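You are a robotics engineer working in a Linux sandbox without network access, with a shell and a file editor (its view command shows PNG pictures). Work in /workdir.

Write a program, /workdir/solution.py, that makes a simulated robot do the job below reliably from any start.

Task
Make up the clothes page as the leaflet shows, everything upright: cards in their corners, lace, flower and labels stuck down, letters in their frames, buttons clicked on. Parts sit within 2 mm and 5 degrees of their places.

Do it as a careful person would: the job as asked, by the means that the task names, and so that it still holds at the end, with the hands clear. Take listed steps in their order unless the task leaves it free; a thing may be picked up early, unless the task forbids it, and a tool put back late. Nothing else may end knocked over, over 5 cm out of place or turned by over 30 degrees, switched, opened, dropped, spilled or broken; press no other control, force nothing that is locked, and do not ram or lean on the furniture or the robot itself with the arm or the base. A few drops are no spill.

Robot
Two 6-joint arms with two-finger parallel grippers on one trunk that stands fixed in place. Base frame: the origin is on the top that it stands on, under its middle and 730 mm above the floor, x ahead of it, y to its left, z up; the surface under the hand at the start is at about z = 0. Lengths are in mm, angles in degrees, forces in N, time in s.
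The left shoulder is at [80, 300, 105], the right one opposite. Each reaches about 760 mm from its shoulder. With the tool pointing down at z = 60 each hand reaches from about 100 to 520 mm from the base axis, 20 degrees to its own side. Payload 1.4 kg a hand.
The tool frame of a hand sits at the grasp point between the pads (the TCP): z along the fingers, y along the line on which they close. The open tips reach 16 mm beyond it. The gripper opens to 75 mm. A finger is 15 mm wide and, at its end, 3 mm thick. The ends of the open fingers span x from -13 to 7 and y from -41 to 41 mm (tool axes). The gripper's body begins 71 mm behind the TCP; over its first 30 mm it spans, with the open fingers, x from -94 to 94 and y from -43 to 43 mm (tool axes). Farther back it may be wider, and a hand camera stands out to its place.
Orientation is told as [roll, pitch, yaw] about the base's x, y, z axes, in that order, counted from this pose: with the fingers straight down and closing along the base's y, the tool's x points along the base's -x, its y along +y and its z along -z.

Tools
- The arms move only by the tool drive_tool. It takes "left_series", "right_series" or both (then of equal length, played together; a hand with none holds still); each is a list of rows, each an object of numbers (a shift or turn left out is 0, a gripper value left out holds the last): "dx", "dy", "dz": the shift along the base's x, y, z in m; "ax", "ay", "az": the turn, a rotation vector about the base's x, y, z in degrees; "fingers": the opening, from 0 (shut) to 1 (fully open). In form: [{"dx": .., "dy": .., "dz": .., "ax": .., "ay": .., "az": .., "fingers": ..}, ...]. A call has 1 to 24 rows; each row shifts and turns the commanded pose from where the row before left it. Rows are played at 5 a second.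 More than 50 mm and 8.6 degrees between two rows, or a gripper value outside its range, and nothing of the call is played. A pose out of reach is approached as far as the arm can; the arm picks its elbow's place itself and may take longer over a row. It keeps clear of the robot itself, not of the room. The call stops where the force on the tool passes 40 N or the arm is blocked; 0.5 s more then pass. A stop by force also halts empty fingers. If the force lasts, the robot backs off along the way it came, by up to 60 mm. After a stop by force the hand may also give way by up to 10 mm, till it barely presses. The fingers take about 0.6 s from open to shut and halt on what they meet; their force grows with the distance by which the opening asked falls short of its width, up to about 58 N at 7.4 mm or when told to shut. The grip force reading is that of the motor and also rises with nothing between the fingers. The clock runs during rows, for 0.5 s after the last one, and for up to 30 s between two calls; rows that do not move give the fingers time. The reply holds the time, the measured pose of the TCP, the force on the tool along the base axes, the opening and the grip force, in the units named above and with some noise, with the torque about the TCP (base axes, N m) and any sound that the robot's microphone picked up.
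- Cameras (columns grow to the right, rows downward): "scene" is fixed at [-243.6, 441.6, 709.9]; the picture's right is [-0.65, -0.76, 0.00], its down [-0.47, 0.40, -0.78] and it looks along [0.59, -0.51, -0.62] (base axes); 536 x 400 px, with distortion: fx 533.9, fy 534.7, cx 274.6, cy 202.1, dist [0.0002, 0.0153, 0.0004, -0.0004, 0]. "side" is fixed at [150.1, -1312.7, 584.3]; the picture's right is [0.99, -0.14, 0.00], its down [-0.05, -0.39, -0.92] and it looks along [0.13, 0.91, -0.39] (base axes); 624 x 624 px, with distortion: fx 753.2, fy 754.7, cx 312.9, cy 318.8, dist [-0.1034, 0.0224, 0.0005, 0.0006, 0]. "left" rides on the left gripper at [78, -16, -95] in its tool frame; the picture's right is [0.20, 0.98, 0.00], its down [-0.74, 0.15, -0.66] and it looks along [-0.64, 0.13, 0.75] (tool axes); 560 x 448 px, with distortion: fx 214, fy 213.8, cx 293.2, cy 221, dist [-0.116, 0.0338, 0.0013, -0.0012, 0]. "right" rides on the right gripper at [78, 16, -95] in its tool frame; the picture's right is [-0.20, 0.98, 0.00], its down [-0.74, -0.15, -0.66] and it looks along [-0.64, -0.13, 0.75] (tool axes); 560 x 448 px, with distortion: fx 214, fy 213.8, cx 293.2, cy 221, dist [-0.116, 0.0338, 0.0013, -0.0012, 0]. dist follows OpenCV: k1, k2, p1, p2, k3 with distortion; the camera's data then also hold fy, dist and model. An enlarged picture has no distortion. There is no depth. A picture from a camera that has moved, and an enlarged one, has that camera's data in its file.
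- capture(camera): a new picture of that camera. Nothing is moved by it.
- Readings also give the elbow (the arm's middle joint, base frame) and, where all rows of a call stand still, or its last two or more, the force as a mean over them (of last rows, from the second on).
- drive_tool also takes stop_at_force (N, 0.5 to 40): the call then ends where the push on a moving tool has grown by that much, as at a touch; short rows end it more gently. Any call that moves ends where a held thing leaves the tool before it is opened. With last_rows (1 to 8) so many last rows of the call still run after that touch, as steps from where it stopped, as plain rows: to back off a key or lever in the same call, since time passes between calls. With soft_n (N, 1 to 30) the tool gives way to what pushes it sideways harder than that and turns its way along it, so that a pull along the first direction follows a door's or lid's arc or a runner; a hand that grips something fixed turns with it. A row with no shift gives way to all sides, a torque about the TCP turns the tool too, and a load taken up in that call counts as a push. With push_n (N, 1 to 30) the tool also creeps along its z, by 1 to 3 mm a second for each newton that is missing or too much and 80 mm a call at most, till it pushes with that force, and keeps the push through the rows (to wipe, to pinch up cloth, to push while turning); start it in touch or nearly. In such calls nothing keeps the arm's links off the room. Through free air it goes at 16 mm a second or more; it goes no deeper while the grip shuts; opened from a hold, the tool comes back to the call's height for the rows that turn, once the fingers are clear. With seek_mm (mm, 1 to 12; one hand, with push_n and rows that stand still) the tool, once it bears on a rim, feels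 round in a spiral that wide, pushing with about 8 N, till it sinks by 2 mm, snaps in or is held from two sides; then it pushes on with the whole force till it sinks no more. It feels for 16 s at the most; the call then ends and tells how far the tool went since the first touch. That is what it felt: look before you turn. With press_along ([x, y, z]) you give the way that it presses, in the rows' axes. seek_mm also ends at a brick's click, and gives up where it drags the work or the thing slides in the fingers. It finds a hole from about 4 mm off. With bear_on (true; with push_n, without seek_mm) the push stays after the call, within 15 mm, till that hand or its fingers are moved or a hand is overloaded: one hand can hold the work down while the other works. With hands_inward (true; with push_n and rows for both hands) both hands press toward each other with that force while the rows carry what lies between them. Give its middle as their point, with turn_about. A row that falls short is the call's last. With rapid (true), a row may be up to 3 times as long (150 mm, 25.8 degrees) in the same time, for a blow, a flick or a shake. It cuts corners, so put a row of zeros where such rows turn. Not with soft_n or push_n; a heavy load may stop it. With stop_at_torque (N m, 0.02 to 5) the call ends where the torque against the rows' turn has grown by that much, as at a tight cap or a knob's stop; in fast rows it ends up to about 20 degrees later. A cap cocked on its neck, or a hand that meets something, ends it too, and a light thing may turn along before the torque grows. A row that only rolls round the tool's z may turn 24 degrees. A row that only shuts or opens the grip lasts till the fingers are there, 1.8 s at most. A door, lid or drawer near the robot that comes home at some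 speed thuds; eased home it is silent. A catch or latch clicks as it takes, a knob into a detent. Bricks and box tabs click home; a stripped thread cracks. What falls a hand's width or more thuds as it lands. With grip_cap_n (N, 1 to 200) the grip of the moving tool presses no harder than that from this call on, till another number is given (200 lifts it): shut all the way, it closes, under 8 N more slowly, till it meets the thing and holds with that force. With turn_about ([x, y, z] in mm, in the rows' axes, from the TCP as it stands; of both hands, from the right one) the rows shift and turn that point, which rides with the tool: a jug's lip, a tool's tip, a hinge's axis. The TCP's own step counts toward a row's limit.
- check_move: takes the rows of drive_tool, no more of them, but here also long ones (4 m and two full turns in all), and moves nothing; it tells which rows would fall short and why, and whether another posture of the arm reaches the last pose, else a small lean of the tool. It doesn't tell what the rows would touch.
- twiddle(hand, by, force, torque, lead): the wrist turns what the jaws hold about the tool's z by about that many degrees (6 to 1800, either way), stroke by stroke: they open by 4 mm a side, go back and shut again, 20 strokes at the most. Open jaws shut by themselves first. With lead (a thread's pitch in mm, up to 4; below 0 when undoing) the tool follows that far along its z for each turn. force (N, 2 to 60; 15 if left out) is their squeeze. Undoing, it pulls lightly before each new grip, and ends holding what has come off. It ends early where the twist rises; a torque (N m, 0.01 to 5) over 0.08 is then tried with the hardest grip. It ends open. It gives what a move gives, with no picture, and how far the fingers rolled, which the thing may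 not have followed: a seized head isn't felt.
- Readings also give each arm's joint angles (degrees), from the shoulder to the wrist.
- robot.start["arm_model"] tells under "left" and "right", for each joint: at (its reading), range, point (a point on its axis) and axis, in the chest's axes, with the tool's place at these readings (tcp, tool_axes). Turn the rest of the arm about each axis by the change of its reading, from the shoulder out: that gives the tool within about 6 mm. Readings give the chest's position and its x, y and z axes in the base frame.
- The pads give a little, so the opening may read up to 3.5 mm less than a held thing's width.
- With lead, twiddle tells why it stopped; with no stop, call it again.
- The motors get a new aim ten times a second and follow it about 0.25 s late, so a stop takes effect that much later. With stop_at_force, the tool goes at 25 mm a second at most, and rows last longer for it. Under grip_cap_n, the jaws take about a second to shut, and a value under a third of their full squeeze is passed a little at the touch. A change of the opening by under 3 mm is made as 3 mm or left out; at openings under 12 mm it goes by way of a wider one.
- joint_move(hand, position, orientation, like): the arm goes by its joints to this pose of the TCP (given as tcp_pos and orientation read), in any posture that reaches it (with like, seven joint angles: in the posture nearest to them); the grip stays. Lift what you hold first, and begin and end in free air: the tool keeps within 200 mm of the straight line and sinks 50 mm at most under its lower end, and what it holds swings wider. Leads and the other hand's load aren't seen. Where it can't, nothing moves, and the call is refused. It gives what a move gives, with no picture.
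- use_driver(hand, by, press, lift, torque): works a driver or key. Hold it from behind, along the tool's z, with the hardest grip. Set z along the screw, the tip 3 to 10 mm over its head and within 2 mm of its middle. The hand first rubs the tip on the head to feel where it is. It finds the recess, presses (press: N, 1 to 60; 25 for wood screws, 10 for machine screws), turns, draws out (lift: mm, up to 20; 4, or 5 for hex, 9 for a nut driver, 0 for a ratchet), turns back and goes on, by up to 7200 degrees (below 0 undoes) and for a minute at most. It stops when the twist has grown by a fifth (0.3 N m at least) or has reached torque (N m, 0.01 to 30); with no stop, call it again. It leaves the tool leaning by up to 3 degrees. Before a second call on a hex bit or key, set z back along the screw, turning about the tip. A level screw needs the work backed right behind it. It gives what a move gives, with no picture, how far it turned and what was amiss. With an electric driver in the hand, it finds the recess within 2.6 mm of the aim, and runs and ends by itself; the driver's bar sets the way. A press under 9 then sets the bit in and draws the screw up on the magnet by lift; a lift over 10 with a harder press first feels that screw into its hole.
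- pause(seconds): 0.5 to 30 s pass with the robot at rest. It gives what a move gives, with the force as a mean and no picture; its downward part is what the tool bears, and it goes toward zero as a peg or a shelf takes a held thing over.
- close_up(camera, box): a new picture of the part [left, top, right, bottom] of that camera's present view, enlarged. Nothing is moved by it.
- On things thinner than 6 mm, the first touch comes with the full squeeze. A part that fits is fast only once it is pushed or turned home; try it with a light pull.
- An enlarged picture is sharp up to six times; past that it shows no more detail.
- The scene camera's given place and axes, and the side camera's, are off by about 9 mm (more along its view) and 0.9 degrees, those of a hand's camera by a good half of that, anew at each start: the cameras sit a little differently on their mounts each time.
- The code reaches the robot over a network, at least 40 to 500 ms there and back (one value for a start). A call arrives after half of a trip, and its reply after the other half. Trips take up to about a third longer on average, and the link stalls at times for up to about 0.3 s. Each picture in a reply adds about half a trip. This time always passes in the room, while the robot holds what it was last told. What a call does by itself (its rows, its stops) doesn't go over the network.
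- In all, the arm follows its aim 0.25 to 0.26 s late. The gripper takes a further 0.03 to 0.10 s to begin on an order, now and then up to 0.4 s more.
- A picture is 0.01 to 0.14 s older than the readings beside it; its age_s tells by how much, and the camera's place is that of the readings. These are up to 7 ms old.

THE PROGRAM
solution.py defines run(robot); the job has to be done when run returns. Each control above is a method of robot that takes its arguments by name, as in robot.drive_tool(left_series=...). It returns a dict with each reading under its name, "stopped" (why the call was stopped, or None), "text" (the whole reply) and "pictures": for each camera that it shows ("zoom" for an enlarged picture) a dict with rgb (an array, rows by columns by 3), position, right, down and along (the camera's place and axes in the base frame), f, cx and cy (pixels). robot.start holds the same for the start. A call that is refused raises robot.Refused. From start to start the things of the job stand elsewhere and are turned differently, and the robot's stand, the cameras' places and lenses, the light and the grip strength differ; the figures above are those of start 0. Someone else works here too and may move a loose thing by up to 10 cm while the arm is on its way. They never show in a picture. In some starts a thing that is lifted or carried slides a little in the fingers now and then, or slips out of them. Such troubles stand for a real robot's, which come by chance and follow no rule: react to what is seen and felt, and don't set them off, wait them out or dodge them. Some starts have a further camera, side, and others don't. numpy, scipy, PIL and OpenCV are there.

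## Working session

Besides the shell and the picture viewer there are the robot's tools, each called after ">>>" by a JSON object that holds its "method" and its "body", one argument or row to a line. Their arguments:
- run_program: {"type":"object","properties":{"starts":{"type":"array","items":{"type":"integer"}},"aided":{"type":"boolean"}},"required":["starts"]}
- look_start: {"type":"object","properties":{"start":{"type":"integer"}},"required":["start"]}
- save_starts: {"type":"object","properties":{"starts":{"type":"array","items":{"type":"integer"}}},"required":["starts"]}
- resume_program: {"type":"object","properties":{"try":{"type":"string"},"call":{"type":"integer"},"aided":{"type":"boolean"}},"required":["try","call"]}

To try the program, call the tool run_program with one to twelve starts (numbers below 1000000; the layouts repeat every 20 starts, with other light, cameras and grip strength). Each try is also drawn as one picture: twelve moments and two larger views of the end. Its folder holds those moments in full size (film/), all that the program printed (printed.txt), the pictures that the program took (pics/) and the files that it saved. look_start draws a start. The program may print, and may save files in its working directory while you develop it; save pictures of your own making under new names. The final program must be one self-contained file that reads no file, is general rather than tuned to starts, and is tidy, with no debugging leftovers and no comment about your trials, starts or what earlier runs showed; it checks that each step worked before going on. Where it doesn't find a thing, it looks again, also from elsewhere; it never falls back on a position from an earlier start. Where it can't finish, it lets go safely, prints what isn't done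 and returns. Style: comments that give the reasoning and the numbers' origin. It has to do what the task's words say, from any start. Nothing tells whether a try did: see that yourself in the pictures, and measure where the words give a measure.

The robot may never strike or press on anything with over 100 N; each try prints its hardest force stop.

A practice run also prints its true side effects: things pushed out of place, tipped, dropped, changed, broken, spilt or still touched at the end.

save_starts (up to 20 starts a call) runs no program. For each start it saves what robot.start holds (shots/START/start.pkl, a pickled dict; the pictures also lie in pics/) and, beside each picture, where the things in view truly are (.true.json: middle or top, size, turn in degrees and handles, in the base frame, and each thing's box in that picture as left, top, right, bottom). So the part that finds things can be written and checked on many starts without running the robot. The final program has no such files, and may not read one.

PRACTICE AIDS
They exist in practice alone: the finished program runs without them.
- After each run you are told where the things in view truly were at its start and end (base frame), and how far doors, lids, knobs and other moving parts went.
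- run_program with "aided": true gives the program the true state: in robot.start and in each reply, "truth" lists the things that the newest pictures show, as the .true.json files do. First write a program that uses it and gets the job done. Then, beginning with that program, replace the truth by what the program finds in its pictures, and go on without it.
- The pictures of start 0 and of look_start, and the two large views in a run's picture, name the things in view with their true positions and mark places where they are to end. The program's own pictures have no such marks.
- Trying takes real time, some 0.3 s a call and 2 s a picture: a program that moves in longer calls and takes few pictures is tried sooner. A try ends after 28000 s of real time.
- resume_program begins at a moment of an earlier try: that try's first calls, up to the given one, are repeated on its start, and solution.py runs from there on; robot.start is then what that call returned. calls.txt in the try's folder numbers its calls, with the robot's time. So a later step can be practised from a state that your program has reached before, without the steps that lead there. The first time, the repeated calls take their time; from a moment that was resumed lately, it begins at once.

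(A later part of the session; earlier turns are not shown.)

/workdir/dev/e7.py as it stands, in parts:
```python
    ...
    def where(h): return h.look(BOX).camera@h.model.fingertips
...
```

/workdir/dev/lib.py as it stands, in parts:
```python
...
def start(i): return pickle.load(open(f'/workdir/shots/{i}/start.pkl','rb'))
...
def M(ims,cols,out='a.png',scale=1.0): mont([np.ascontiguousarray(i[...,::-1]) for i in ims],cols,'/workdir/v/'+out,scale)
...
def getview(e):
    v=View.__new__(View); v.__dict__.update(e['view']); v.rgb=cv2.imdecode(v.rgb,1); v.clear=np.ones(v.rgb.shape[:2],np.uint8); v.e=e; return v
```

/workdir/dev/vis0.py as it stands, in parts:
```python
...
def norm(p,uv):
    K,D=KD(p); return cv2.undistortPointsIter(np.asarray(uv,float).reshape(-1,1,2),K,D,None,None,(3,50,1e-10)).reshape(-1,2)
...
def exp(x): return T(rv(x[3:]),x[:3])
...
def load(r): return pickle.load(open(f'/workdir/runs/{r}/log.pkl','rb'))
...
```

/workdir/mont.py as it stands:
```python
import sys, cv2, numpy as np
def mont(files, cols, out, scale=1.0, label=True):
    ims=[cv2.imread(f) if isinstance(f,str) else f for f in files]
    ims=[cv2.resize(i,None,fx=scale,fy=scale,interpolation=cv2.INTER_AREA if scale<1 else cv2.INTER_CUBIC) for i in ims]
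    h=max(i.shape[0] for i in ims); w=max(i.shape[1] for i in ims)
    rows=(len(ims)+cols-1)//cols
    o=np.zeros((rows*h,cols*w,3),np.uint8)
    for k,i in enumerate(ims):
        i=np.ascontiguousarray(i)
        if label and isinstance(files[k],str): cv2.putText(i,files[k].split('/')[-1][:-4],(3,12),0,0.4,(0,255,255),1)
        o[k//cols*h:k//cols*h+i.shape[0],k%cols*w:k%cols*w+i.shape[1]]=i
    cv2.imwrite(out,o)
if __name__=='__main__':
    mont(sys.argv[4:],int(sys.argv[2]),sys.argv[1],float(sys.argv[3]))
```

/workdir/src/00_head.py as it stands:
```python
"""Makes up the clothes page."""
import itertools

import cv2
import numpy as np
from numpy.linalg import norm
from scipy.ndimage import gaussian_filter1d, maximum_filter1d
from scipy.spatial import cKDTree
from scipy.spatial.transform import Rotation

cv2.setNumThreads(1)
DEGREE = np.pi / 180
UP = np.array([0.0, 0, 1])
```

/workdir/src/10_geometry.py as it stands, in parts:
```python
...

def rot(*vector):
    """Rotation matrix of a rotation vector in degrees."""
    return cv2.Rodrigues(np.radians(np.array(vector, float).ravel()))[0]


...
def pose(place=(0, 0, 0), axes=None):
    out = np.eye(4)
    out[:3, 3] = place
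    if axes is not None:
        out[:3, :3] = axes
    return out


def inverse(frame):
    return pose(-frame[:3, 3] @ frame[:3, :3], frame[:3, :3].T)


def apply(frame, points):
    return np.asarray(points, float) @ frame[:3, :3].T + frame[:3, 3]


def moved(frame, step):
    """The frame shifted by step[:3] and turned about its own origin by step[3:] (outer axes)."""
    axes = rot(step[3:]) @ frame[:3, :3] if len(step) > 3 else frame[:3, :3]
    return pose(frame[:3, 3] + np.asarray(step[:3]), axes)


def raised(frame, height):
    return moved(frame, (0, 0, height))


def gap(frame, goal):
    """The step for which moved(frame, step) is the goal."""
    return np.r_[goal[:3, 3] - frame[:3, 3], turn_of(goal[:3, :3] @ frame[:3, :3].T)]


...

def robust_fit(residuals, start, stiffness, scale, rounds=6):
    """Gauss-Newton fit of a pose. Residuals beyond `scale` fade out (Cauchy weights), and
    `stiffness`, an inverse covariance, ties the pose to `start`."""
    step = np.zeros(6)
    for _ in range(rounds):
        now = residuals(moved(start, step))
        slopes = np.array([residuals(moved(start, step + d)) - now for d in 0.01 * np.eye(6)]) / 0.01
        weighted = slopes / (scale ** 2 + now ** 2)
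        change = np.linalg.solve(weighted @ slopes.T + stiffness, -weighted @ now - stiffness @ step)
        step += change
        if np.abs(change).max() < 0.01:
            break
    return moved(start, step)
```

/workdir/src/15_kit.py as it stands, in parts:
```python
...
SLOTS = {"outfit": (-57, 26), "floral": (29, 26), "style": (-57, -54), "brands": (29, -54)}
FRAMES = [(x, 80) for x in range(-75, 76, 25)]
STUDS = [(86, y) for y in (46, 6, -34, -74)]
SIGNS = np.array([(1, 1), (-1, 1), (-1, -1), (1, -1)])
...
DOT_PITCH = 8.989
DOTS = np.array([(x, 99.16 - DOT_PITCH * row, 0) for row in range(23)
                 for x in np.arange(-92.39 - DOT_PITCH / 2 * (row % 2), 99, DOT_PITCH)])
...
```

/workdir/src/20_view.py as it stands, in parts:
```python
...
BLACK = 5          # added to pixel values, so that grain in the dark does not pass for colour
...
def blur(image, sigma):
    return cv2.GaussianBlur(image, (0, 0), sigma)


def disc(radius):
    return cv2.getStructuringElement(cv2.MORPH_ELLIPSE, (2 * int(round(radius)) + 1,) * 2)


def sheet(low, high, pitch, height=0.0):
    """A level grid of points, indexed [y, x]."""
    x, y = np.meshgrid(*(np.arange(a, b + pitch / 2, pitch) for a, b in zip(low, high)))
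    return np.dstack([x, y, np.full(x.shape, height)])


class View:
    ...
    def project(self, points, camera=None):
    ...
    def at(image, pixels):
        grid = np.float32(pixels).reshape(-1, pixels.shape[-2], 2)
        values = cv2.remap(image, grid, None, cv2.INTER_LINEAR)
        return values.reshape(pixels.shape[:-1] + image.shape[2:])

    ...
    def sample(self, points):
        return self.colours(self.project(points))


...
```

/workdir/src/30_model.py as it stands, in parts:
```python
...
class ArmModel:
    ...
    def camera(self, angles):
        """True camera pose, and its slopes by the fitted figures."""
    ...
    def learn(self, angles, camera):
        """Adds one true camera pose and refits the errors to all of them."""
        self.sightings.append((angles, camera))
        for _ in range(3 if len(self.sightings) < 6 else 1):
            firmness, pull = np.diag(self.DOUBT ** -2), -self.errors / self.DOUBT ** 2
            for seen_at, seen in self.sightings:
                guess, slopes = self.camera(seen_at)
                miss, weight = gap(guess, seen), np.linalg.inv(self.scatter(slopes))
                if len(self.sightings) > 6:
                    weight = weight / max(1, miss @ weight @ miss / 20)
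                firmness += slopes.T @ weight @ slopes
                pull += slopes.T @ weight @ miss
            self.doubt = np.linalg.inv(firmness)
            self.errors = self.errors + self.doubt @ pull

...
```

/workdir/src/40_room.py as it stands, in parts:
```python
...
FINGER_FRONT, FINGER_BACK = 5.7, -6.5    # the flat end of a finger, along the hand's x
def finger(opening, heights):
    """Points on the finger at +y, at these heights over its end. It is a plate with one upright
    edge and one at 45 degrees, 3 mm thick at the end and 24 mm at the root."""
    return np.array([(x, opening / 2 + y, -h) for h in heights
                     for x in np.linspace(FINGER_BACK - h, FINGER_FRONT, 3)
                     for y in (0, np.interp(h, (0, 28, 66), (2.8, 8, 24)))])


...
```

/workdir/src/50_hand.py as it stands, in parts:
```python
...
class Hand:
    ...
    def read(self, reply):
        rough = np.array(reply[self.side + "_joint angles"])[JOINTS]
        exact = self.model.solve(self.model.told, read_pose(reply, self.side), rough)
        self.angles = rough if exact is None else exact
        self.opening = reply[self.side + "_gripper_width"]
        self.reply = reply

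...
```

```bash
cd /workdir
cat >> dev/lib.py <<'E'
S10=(1,2,6,7,9,12,14,16,18)
def pics(run,*t): return [getview(e) for e in load(run) if e['kind']=='pic' and tuple(e['tag'][:len(t)])==t]
def truth(s):
    T=pickle.load(open(f'/workdir/runs/010_start{s}/start.pkl','rb'))['truth']; Y=[t for t in T if t['name']=='style card'][0]['centre'][1]-205
    return [dict(t,p=np.array([Y-t['centre'][1],t['centre'][0]-338,t['centre'][2]-21.])) for t in T]
E
cat > /tmp/t.py <<'E'
exec(open('/workdir/dev/lib.py').read())
ims=[]
print(truth(1)[9])
for s in S10:
    V=pics(f'010_start{s}')
    print(s,[v.dots for v in V if v.e['tag'][0]=='cal'],max(round(float(norm(v.miss[:3])),1) for v in V if v.e['tag'][0]!='cal'))
    ims+=[v.rgb[::-1,::-1] for v in V if v.e['tag'][0]=='leaf']+[v.rgb for v in V if v.e['tag']==('survey',3)][:1]+[v.rgb for v in V if v.e['tag']==('survey',5)][:1]+[v.rgb for v in V if v.e['tag']==('tips',)][s%2:][:1]
M(ims,8,scale=.43)
E
timeout 200 python /tmp/t.py
```

```text
{'name': 'letter tile', 'centre': [388.0, -490.0, 6.0], 'size': [18.0, 18.0, 12.0], 'yaw': -57.0, 'tilt': 180, 'foot_top_z': [0.0, 12.0], 'p': array([420.,  50., -15.])}
1 [99, 265, 280, 255, 246, 244, 296, 268, 279, 267, 99, 266, 276, 243, 238, 98, 285, 273, 159, 279] 1.3
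2 [99, 265, 268, 249, 218, 232, 278, 259, 272, 253, 99, 277, 277, 265, 245, 124, 282, 263, 251, 274] 1.4
6 [99, 274, 299, 272, 254, 264, 299, 277, 286, 276, 99, 228, 145, 142, 151, 124, 209, 216, 222] 1.2
7 [99, 236, 200, 170, 188, 241, 227, 258, 234, 233, 99, 277, 270, 241, 237, 119, 274, 258, 231, 276] 2.1
9 [99, 250, 211, 174, 213, 241, 242, 258, 240, 242, 99, 273, 287, 262, 258, 79, 284, 275, 274] 1.5
12 [99, 289, 225, 189, 247, 272, 276, 283, 279, 261, 99, 266, 273, 254, 245, 75, 277, 266, 277] 1.8
14 [99, 264, 285, 276, 246, 250, 290, 273, 283, 266, 99, 294, 296, 280, 263, 161, 284, 273, 273] 1.4
16 [99, 267, 278, 231, 234, 225, 286, 261, 267, 263, 99, 270, 279, 240, 245, 160, 282, 270, 251, 269] 1.4
18 [99, 275, 292, 269, 247, 254, 293, 268, 279, 272, 99, 274, 272, 261, 243, 120, 270, 269, 269] 1.5
```

View /workdir/v/a.png

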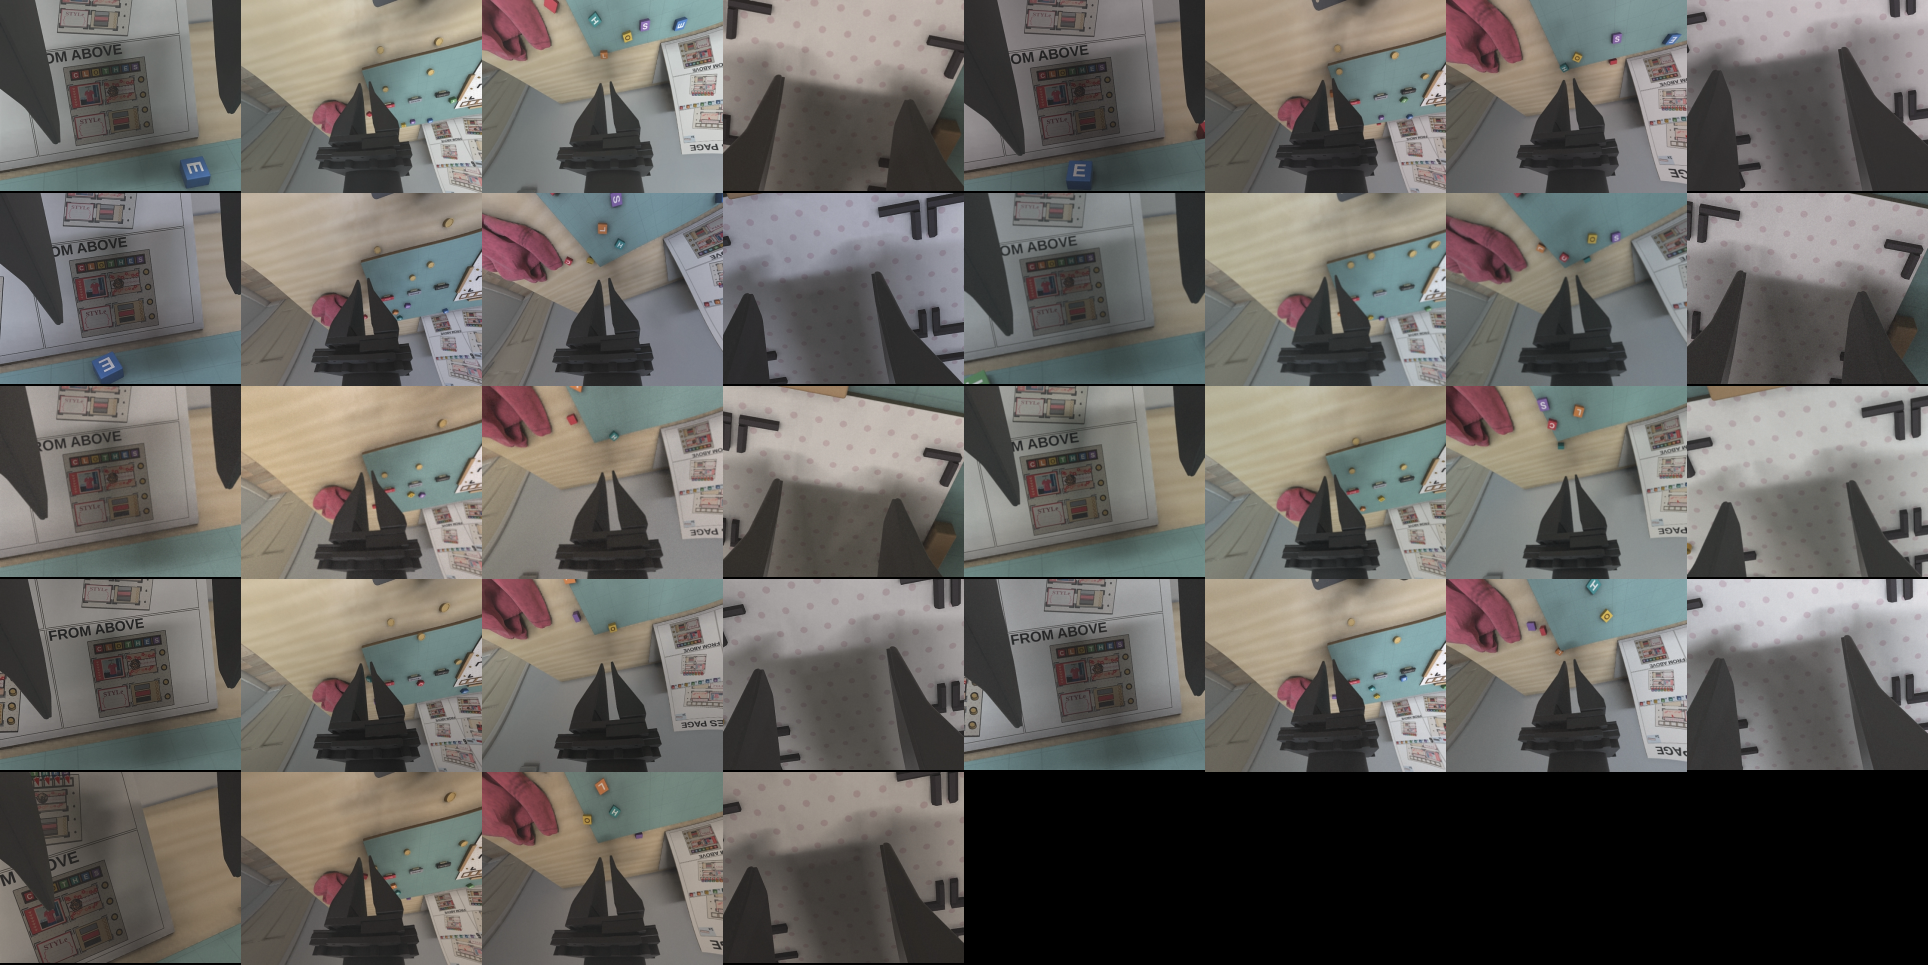

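```bash
cd /workdir && cat > src/45_fingers.py <<'E'


def hide_gripper(view, fingertips, opening):
    """Marks the pixels that show the camera's own gripper."""
    pieces = [finger(opening, heights) * (1, side, 1) for side in (1, -1) for heights in ((0.6, 28), (28, 66, 80))]
    half = max(48, opening / 2 + 25)
    pieces.append(np.array(list(itertools.product((-94, 8), (-half, 0, half), (-68, -110)))))
    for piece in pieces:
        pixels = view.project(apply(view.camera @ fingertips, piece))
        cv2.fillConvexPoly(view.clear, cv2.convexHull(np.int32(pixels)), 0)
    view.clear = cv2.erode(view.clear, disc(2 + view.focal[0] / 300), borderValue=0)


def measure_fingertips(view, fingertips, opening):
    """Corrects the hand frame in the camera by the dark fingertips in front of the light page."""
    # Seen from the camera, each rounded end peaks 1.8 mm out from its pad and 1.2 mm up.
    peaks = np.array([(FINGER_FRONT, side * (opening / 2 + 1.8), -1.2) for side in (1, -1)])
    window = sheet((-5, -5), (5, 5), 0.05)[..., [2, 0, 1]]
    found = []
    for peak in peaks:
        pixels = view.project(apply(view.camera @ fingertips, peak + window))
        grey = blur(view.at(view.rgb, pixels)[..., 1], 2)
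        rows, columns = np.nonzero(cv2.threshold(grey, 0, 1, cv2.THRESH_BINARY_INV | cv2.THRESH_OTSU)[1])
        if not len(rows) or not 30 < rows.max() < 170:
            return fingertips
        found.append(pixels[rows.max(), int(columns[rows > rows.max() - 10].mean())])
    return robust_fit(lambda hand: (view.project(apply(view.camera @ hand, peaks)) - found).ravel(),
                      fingertips, np.diag(np.array([1, 1, 1, 0.4, 0.4, 0.4]) ** -2), 0.8, rounds=12)


def page_white(view):
    """The colour that this camera gives to the page where it is well lit."""
    pixels = view.project(DOTS + (DOT_PITCH / 2, 0, 0))
    values = view.at(view.rgb, pixels)[view.at(view.clear, pixels) > 0].astype(np.float32) + BLACK
    return np.median(values[values[:, 1] >= np.median(values[:, 1])], axis=0)
E
cat >> dev/lib.py <<'E'
def prepared(run):
    V=pics(run); W={}; Tp={}
    for side in ('left','right'):
        mine=[v for v in V if v.e['side']==side]
        t=[v for v in mine if v.e['tag']==('tips',)][0]; Tp[side]=measure_fingertips(t,t.e['tips'],t.e['w'])
        for v in mine: v.tips=Tp[side]; hide_gripper(v,Tp[side],v.e['w'])
        w=np.median([page_white(v) for v in mine if v.e['tag']==('cal',) and v.dots],axis=0)
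        for v in mine: v.white=w
    return V
NAMES='outfit floral style brands lace flower grey red black C L O T H E S'.split()
E
cat > /tmp/t.py <<'E'
exec(open('/workdir/dev/lib.py').read())
C={}; G=[]; ims=[]
for s in S10:
    V=prepared(f'010_start{s}'); T=truth(s)
    G+=[gap(np.eye(4),inverse(v.e['tips'])@v.tips) for v in V if v.e['tag']==('tips',)]
    for v in V:
        t=v.e['tag']
        def add(n,P):
            c,ok=v.sample(P); c=c[ok]
            if len(c)>10: C.setdefault(n,[]).append(np.median(np.c_[c[:,0]-c[:,1],c[:,2]-c[:,1],c.mean(1)],0))
        if t[0] in('far','near'):
            th=T[t[1]]; h=np.array(th['size'])/2
            if t[1]==10 and s in (1,9): continue
            g=sheet(-h[:2]*.85,h[:2]*.85,.5,th['foot_top_z'][1]-th['centre'][2]).reshape(-1,3)
            if t[1]>8 and th['tilt'] not in(0,180): g[:,:2]*=.4
            add(NAMES[t[1]],apply(pose(th['p'],rot(0,0,th['yaw']+90)),g))
            if t[0]=='near' and t[1]<9: add('matshade',sheet((-8,-8),(8,8),1,0).reshape(-1,3)+[th['p'][0],th['p'][1]-h[1]-20,-3])
        if t[0]=='survey':
            for p in ((-140,-60),(-140,60),(140,90),(215,20),(-270,-40),(300,20)): add('mat',sheet((-8,-8),(8,8),1,-3).reshape(-1,3)+[*p,0])
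            for p in ((-140,-180),(0,-180),(300,-200),(450,-120),(-450,0),(300,230),(-300,230)): add('table',sheet((-8,-8),(8,8),1,-21).reshape(-1,3)+[*p,0])
            add('cloth',sheet((-15,-15),(15,15),1,10).reshape(-1,3)+[510,20,0]); add('stop',sheet((-30,-3),(30,3),1,5).reshape(-1,3)+[0,-107,0])
    if s in (1,6):
        for v in V:
            if v.e['tag'] in (('survey',1),('near',2),('near',7)): i=v.rgb.copy(); i[v.clear==0,0]+=60; ims.append(i)
print(np.mean(G,0),np.std(G,0),np.abs(G).max(0))
for n,c in C.items(): c=np.array(c); print(n.ljust(8),len(c),np.median(c,0),'lo',np.percentile(c,3,axis=0),'hi',np.percentile(c,97,axis=0))
M(ims,4,scale=.6)
E
timeout 300 python /tmp/t.py
```

```text
[ 0.15 -0.19 -0.04  0.01  0.   -0.02] [0.44 0.71 0.32 0.09 0.01 0.14] [1.22 1.48 0.71 0.18 0.01 0.3 ]
mat      280 [-0.21 -0.01 -0.36] lo [-0.23 -0.02 -0.66] hi [-0.18  0.02 -0.22]
table    235 [ 0.07 -0.16 -0.23] lo [ 0.06 -0.18 -0.43] hi [ 0.09 -0.13 -0.06]
E        18 [-0.34  0.36 -0.62] lo [-0.36  0.33 -0.83] hi [-0.31  0.37 -0.42]
black    18 [-0.    0.01 -1.15] lo [-0.03 -0.01 -1.2 ] hi [ 0.01  0.04 -0.99]
T        18 [-0.33 -0.33 -0.59] lo [-0.35 -0.37 -0.83] hi [-0.31 -0.3  -0.45]
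cloth    32 [ 0.55  0.13 -0.79] lo [ 0.47  0.08 -1.2 ] hi [ 0.59  0.15 -0.56]
stop     23 [ 0.17 -0.23 -0.28] lo [ 0.16 -0.24 -0.38] hi [ 0.17 -0.21 -0.22]
grey     18 [-0.02  0.05 -0.38] lo [-0.03  0.04 -0.48] hi [-0.02  0.06 -0.23]
red      18 [ 0.83  0.1  -0.79] lo [ 0.79  0.09 -0.89] hi [ 0.86  0.11 -0.66]
C        18 [ 0.81  0.1  -0.78] lo [ 0.71  0.07 -1.03] hi [ 0.89  0.12 -0.62]
O        17 [ 0.15 -0.7  -0.42] lo [ 0.14 -0.75 -0.6 ] hi [ 0.17 -0.66 -0.32]
H        18 [-0.62  0.01 -0.77] lo [-0.68 -0.01 -0.89] hi [-0.57  0.02 -0.59]
S        17 [ 0.22  0.42 -0.54] lo [ 0.19  0.39 -0.77] hi [ 0.23  0.45 -0.36]
matshade 81 [-0.18 -0.   -0.54] lo [-0.19 -0.02 -0.7 ] hi [-0.17  0.02 -0.41]
outfit   18 [ 0.06  0.1  -0.65] lo [ 0.04  0.09 -0.78] hi [ 0.08  0.12 -0.53]
style    18 [ 0.    0.03 -0.17] lo [-0.01  0.01 -0.27] hi [ 0.01  0.04 -0.06]
flower   18 [ 0.2  -0.12 -0.8 ] lo [ 0.17 -0.15 -1.1 ] hi [ 0.22 -0.09 -0.63]
lace     18 [ 0.03  0.03 -0.14] lo [ 0.02  0.01 -0.41] hi [0.04 0.04 0.04]
floral   18 [ 0.13 -0.06 -0.25] lo [ 0.12 -0.08 -0.47] hi [ 0.14 -0.04 -0.1 ]
brands   18 [ 0.09 -0.15 -0.37] lo [ 0.08 -0.17 -0.45] hi [ 0.1  -0.13 -0.22]
L        14 [ 0.42 -0.45 -0.61] lo [ 0.4  -0.48 -0.81] hi [ 0.43 -0.39 -0.55]
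```

View /workdir/v/a.png

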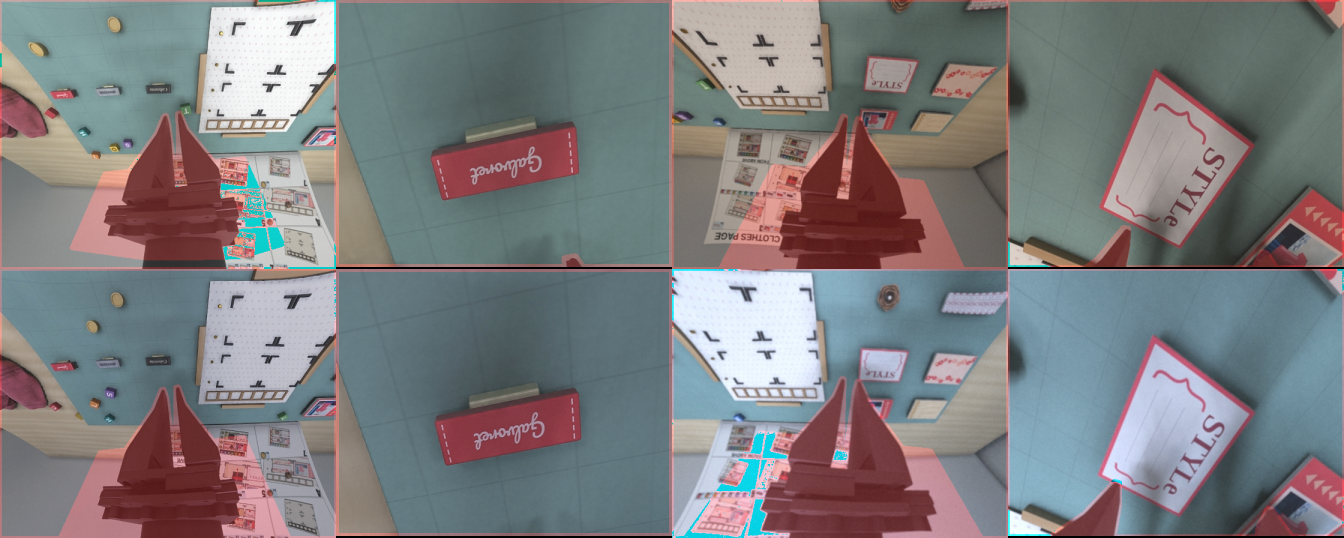

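```bash
cd /workdir && sed -i 's/(-half, 0, half), (-68, -110))/(-half, 0, half), (-68, -125))/' src/45_fingers.py && cat > src/17_parts.py <<'E'


class Shape:
    """An upright box or cylinder with rounded edges, kept as points along those edges."""

    def __init__(self, size, rounding=0.0, is_round=False):
        self.size, self.rounding, self.is_round = np.array(size, float), rounding, is_round
        turns = np.arange(40) * np.pi / 20
        plan = np.c_[np.cos(turns), np.sin(turns)] if is_round else SIGNS
        self.corners = np.array([(*xy, z) for xy in plan[::1 + is_round] for z in (1, -1)]) * self.size / 2
        top = np.c_[plan, np.ones(len(plan))] * (self.size / 2 - rounding)
        bottom = top * (1, 1, -1)
        walls = unit(np.cross(top - np.roll(top, 1, axis=0), UP))
        samples = []
        for k, wall in enumerate(walls):
            for a, b, other in ((top[k - 1], top[k], UP), (bottom[k - 1], bottom[k], -UP),
                                (top[k - 1], bottom[k - 1], walls[k - 1])):
                count = int(norm(b - a) / self.size.max() * 20) + 1
                samples += [(a + (b - a) * (n + 0.5) / count, unit(b - a), wall, other) for n in range(count)]
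        self.points, self.along, self.face, self.other_face = np.array(samples).transpose(1, 0, 2)

    def edges(self, eye):
        """Edge points that show from `eye`, the way out from each across the line of sight, and
        whether it lies on the outline."""
        sight = unit(eye - self.points)
        facing = np.array([(sight * face).sum(axis=1) for face in (self.face, self.other_face)])
        between = self.face + self.other_face
        outline = facing.prod(axis=0) < 0
        shown = outline | ((facing.min(axis=0) > 0.2) & (norm(between, axis=1) < 1.5))
        out = unit(np.cross(self.along, sight))
        out *= np.where((out * between).sum(axis=1) < 0, -1, 1)[:, None]
        points = self.points + self.rounding * np.where(outline[:, None], out, unit(between))
        return points[shown], out[shown], outline[shown]


SHAPES = {"card": Shape((76, 57, 5)), "lace": Shape((74, 20, 4)), "flower": Shape((26, 26, 16), 3, True),
          "label": Shape((40, 13, 6), 0.5), "tile": Shape((18, 18, 12), 0.8), "button": Shape((16, 16, 10), 0.8, True)}


class Part:
    def __init__(self, name, kind, place, tint):
        self.name, self.kind, self.shape = name, kind, SHAPES[kind]
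        self.size = self.shape.size
        self.place = raised(pose(place), self.size[2] / 2)
        self.tint = np.array(tint)
        self.pose = None

    def corners(self, frame=None):
        return apply(self.pose if frame is None else frame, self.shape.corners)


def kit():
    tints = {"outfit": (0.3, 0.1), "floral": (0.2, -0.05), "style": (0.1, 0.03), "brands": (0.1, -0.17)}
    parts = [Part(name + " card", "card", (*slot, 0), tints[name]) for name, slot in SLOTS.items()]
    x, y = SLOTS["floral"]
    parts += [Part("lace", "lace", (x, y, 5), (0.1, 0.03)), Part("flower", "flower", (x - 18, y, 9), (0.2, -0.12))]
    x, y = SLOTS["brands"]
    parts += [Part(name + " label", "label", (x - 8, y + up, 5), tint)
              for name, up, tint in (("grey", 17, (-0.02, 0.05)), ("red", 0, (0.7, 0.1)), ("black", -17, (0, 0)))]
    tints = (0.82, 0.1), (0.42, -0.45), (0.15, -0.7), (-0.33, -0.33), (-0.62, 0.01), (-0.34, 0.36), (0.22, 0.42)
    parts += [Part("letter " + letter, "tile", (*frame, 0), tint) for letter, frame, tint in zip("CLOTHES", FRAMES, tints)]
    return parts + [Part(f"button {n}", "button", (*stud, 0), (0.16, -0.42)) for n, stud in enumerate(STUDS, 1)]
E
python - <<'E'
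s=open('/workdir/src/10_geometry.py').read()
s=s.replace('''def rot(*vector):''','''def unit(vectors):
    return vectors / np.maximum(norm(vectors, axis=-1, keepdims=True), 1e-9)


def rot(*vector):''')
s=s.replace('''def robust_fit(''','''def firmness(doubts, axes=np.eye(3)):
    """Inverse covariance of a pose that is unsure by so much along and about these axes."""
    both = np.kron(np.eye(2), axes)
    return both @ np.diag(np.array(doubts, float) ** -2) @ both.T


def robust_fit(''')
open('/workdir/src/10_geometry.py','w').write(s)
s=open('/workdir/src/30_model.py').read().replace('firmness','known')
open('/workdir/src/30_model.py','w').write(s)
E
cat > src/25_fit.py <<'E'


# ---------------------------------------------------------------------------------------------
# Fitting a part's shape to a picture
# ---------------------------------------------------------------------------------------------

def tint_of(colours):
    """Red and blue against green: the part of a colour that shade leaves alone."""
    return colours[..., [0, 2]] - colours[..., 1:2]


def tint_gap(colours, tint):
    """Distance from a tint, which gloss and deep shade may thin down to two thirds."""
    tints = tint_of(colours)
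    strength = np.clip(tints @ tint / max(tint @ tint, 1e-6), 0.65, 1.25)
    return norm(tints - strength[..., None] * tint, axis=-1)


def likeness(colours, tint):
    return np.exp(-0.5 * (tint_gap(colours, tint) / (0.025 + 0.08 * norm(tint))) ** 2)


def contrasts(colours):
    """Channels in which to look for edges; tint counts double, since shadows have none."""
    return np.concatenate([colours.mean(axis=-1, keepdims=True), 2 * tint_of(colours)], axis=-1)


def search_shape(view, part, frames, reach):
    """Slides each of these poses, which share a line of sight, up to `reach` across that line.
    Gives (score, slid pose) for all, best first: edges must meet edges that run the same way."""
    eye = view.camera[:3, 3]
    sight = frames[0][:3, 3] - eye
    across = unit(np.cross(view.camera[:3, 1], sight))
    screen = pose(eye, np.c_[across, np.cross(unit(sight), across), unit(sight)])
    distance, pitch = norm(sight), min(1.0, part.size.max() / 30)
    slide = int(reach / pitch)
    half = slide + int(0.7 * norm(part.size) / pitch) + 4
    colours, seen = view.sample(apply(screen, sheet([-half * pitch] * 2, [half * pitch] * 2, pitch, distance)))
    seen = cv2.erode(np.uint8(seen), disc(1)) > 0
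    down, right = np.gradient(blur(contrasts(colours), 1.0), axis=(0, 1))
    ways = np.arange(12) * np.pi / 12
    steep = np.array([norm(right * np.cos(way) + down * np.sin(way), axis=2) for way in ways], np.float32)
    steep = np.maximum(steep - 1.5 * np.roll(steep, 6, axis=0), 0)
    window = (2 * slide + 1,) * 2
    edges = sliding_window_view(np.where(seen, steep / (steep + 0.04), 0.2), window, axis=(1, 2))
    own = sliding_window_view(np.float32(np.where(seen, likeness(blur(colours, 1.0), part.tint), 0.3)), window)

    results = []
    for frame in frames:
        points, out, outline = part.shape.edges(apply(inverse(frame), eye))
        local = apply(inverse(screen) @ frame, [points, points - 1.3 * out, points + 1.3 * out])
        on, inside, outside = local[..., :2] / local[..., 2:] * distance / pitch + half - slide + 0.5
        way = np.int32(np.round(np.arctan2(*(outside - on).T[::-1]) * 12 / np.pi)) % 12
        on, inside, outside = np.int32(np.clip([on, inside, outside], 0, 2 * (half - slide)))[..., ::-1]
        score = edges[way, *on.T].mean(axis=0)
        if part.kind in ("tile", "button", "flower"):
            score = (score + (own[*inside[outline].T] - own[*outside[outline].T]).mean(axis=0)) / 2
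        _, best, _, shift = cv2.minMaxLoc(score)
        scale = pitch * norm(frame[:3, 3] - eye) / distance
        results.append((best, moved(frame, screen[:3, :2] @ np.subtract(shift, slide) * scale)))
    return sorted(results, key=lambda result: -result[0])


def fit_shape(view, part, frame, stiffness, anchor=None):
    """Draws a pose that is within a millimetre or so onto the picture's edges. Gives it with
    the share of the outline that lies on an edge. `stiffness` ties it to `anchor`."""
    anchor = frame if anchor is None else anchor
    for reach in (1.5, 0.9, 0.6):
        points, out, outline = part.shape.edges(apply(inverse(frame), view.camera[:3, 3]))
        # Between two faces of one colour, a rounded edge has no sharp place.
        used = outline | (part.shape.rounding == 0)
        points, out = points[used], out[used]
        offsets = np.arange(-reach - 0.6, reach + 0.61, 0.1)
        along = unit(np.cross(out, apply(inverse(frame), view.camera[:3, 3]) - points))
        lines = points[:, None] + offsets[:, None] * out[:, None]
        colours, seen = view.sample(apply(frame, [lines + shift * along[:, None] for shift in (-0.3, 0, 0.3)]))
        steep = norm(gaussian_filter1d(contrasts(colours.mean(axis=0)), 1.8, axis=1, order=1), axis=2)
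        index = 6 + (steep * np.exp(-0.5 * (offsets / reach) ** 2))[:, 6:-6].argmax(axis=1)
        rows = np.arange(len(points))
        for _ in range(2):
            index += steep[rows[:, None], index[:, None] + (-1, 0, 1)].argmax(axis=1) - 1
        before, peak, after = (steep[rows, index + k] for k in (-1, 0, 1))
        shown = seen[1, rows, index]
        good = shown & (peak >= np.maximum(before, after)) & (peak > 0.008)
        if good.sum() < 12:
            return frame, 0.0
        found = offsets[index] + 0.05 * (before - after) / np.minimum(before - 2 * peak + after, -1e-9)
        targets = apply(frame, points + found[:, None] * out)[good]
        normals = unit(np.cross(targets - view.camera[:3, 3], along[good] @ frame[:3, :3].T))
        weights = peak[good] / (peak[good] + 0.01)

        def residuals(trial):
            return ((apply(trial, points[good]) - targets) * normals).sum(axis=1) * weights
        frame = robust_fit(residuals, anchor, stiffness, reach / 4, rounds=8, first=frame)
    return frame, (np.abs(residuals(frame)) < 0.3 * weights).sum() / max(shown.sum(), 0.5 * len(shown))
E
python - <<'E'
s=open('/workdir/src/10_geometry.py').read()
s=s.replace("def robust_fit(residuals, start, stiffness, scale, rounds=6):","def robust_fit(residuals, start, stiffness, scale, rounds=6, first=None):").replace("    step = np.zeros(6)\n","    step = np.zeros(6) if first is None else gap(start, first)\n")
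open('/workdir/src/10_geometry.py','w').write(s)
E
sed -i 's/^from numpy.linalg import norm/from numpy.lib.stride_tricks import sliding_window_view\nfrom numpy.linalg import norm/' src/00_head.py
cat >> dev/lib.py <<'E'
def draw(v,part,F,crop=True,txt='',size=240,gain=1.3):
    i=np.clip(v.rgb*float(gain),0,255).astype(np.uint8); p,o,r=part.shape.edges(apply(inverse(F),v.camera[:3,3])); px=v.project(apply(F,p))
    c=(px.max(0)+px.min(0))/2; h=(px.max(0)-px.min(0)).max()*.65; k=size/2/h
    i=cv2.warpAffine(i,np.array([[k,0,size/2-k*c[0]],[0,k,size/2-k*c[1]]]),(size,size))
    for q,b in zip((px-c)*k+size/2,r): i[int(round(q[1])),int(round(q[0]))]=(255,255,0) if b else (0,255,255)
    cv2.putText(i,txt,(2,12),0,.42,(255,255,255),1); return i
def cached():
    f='/tmp/v10.pkl'
    if not os.path.exists(f): pickle.dump({s:[(v.tips,v.white) for v in prepared(f'010_start{s}')] for s in S10},open(f,'wb'))
    C=pickle.load(open(f,'rb'))
    for s in S10:
        V=pics(f'010_start{s}')
        for v,(t,w) in zip(V,C[s]):
            v.tips,v.white=t,w
            if v.e['tag'][0]!='cal': hide_gripper(v,t,v.e['w'])
        yield s,V,truth(s)
E
cat > /tmp/t.py <<'E'
exec(open('/workdir/dev/lib.py').read())
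K=kit(); R={}; ims=[]; faces={}
t0=time.time()
for s,V,T in cached():
    for v in V:
        t=v.e['tag']
        if t[0] not in('far','near') or t[1]==5: continue
        th=T[t[1]]; part=K[t[1]]
        if t[1]==10 and s in (1,9) or th.get('tilt',0) not in(0,180): continue
        p=th['p'].copy(); p[2]=(4+part.size[2]/2) if t[1]<9 else p[2]
        F0=pose(p,rot(0,0,th['yaw']+90))
        sc,F=search_shape(v,part,[moved(F0,(2,2,0,0,0,a)) for a in (-8,-3,2,7)],6)[0]
        F,q=fit_shape(v,part,F,firmness((9,9,9,.3,.3,9)))
        g=gap(F0,F); R.setdefault((part.kind if t[1]>8 else part.name,t[0]),[]).append([*g[[0,1,2,5]],sc,q])
        if q<.7 or norm(g[:3])>4: ims.append(draw(v,part,F,txt=f'{s} {t} {sc:.2f} {q:.2f} {g[2]:.1f}'))
        elif th.get('tilt',0)==0:
            h=part.size/2; c,ok=v.sample(apply(F,sheet(-h[:2]-1,h[:2]+1,.1 if t[1]>8 else .2,h[2])))
            if ok.all(): faces.setdefault(part.name,[]).append(c)
print(time.time()-t0)
for k,r in sorted(R.items()): r=np.array(r); print(str(k).ljust(26),len(r),r.mean(0),'sd',r.std(0)[:4],'min',r.min(0)[4:])
pickle.dump(faces,open('/tmp/faces.pkl','wb'))
A=[np.clip(np.exp(np.mean(faces['letter '+l],0))[::-1]*240,0,255).astype(np.uint8) for l in 'CLOTHES']
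M([gridlab(a,-10,10,.1,1,5) for a in A]+ims[:17],8)
E
timeout 500 python /tmp/t.py
```

```text
5.87811279296875
('black label', 'far')     9 [ 0.02  1.67 -2.28  0.1   0.65  0.99] sd [0.75 0.28 0.23 0.09] min [0.63 0.98]
('black label', 'near')    9 [ 0.26  1.46 -1.61  0.18  0.66  0.92] sd [0.86 0.4  0.17 0.18] min [0.63 0.88]
('brands card', 'far')     9 [ 0.75  1.65 -0.05 -0.17  0.75  1.  ] sd [0.73 0.68 1.12 0.05] min [0.74 0.99]
('brands card', 'near')    9 [-0.44  1.61 -0.1   0.13  0.76  1.  ] sd [0.46 0.38 0.63 0.08] min [0.74 1.  ]
('floral card', 'far')     9 [ 0.27  1.96 -1.43 -0.14  0.73  0.99] sd [0.76 0.26 0.78 0.13] min [0.72 0.96]
('floral card', 'near')    9 [ 1.34  1.58 -1.07 -0.14  0.74  0.97] sd [0.51 0.38 0.48 0.06] min [0.73 0.95]
('grey label', 'far')      9 [-0.84  2.28 -3.14  0.35  0.59  0.99] sd [0.43 0.57 0.29 0.05] min [0.58 0.95]
('grey label', 'near')     9 [ 0.94  1.83 -1.55  0.14  0.61  0.96] sd [0.93 0.32 0.51 0.17] min [0.59 0.9 ]
('lace', 'far')            9 [-0.51  1.45 -2.96  0.05  0.7   0.93] sd [0.54 0.33 0.89 0.67] min [0.7  0.57]
('lace', 'near')           9 [ 0.99  1.46 -2.22 -0.12  0.65  0.95] sd [0.53 0.21 0.56 0.07] min [0.61 0.91]
('outfit card', 'far')     9 [-2.95  3.09 -2.36  0.14  0.83  0.85] sd [0.75 1.03 1.17 0.45] min [0.82 0.41]
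('outfit card', 'near')    9 [ 1.94  1.26 -0.45 -0.19  0.83  0.99] sd [0.73 0.61 0.5  0.09] min [0.81 0.97]
('red label', 'far')       9 [ 0.25  1.99 -1.09  0.28  0.86  1.  ] sd [0.46 0.53 0.46 0.07] min [0.85 1.  ]
('red label', 'near')      9 [ 1.16  1.74 -0.5   0.2   0.85  1.  ] sd [0.85 0.55 0.51 0.18] min [0.84 1.  ]
('style card', 'far')      9 [-0.08  2.72 -3.79  0.15  0.83  0.86] sd [0.85 0.95 0.96 0.26] min [0.79 0.7 ]
('style card', 'near')     9 [ 1.45  1.19 -1.21 -0.05  0.83  0.99] sd [0.57 0.27 0.24 0.05] min [0.8  0.96]
('tile', 'far')            52 [ 0.34  1.75 -0.63 -0.23  0.78  0.94] sd [1.74 0.96 1.11 1.59] min [0.1 0. ]
('tile', 'near')           52 [0.43 1.4  0.01 0.07 0.84 0.98] sd [1.59 0.78 1.13 0.4 ] min [0.69 0.8 ]
```

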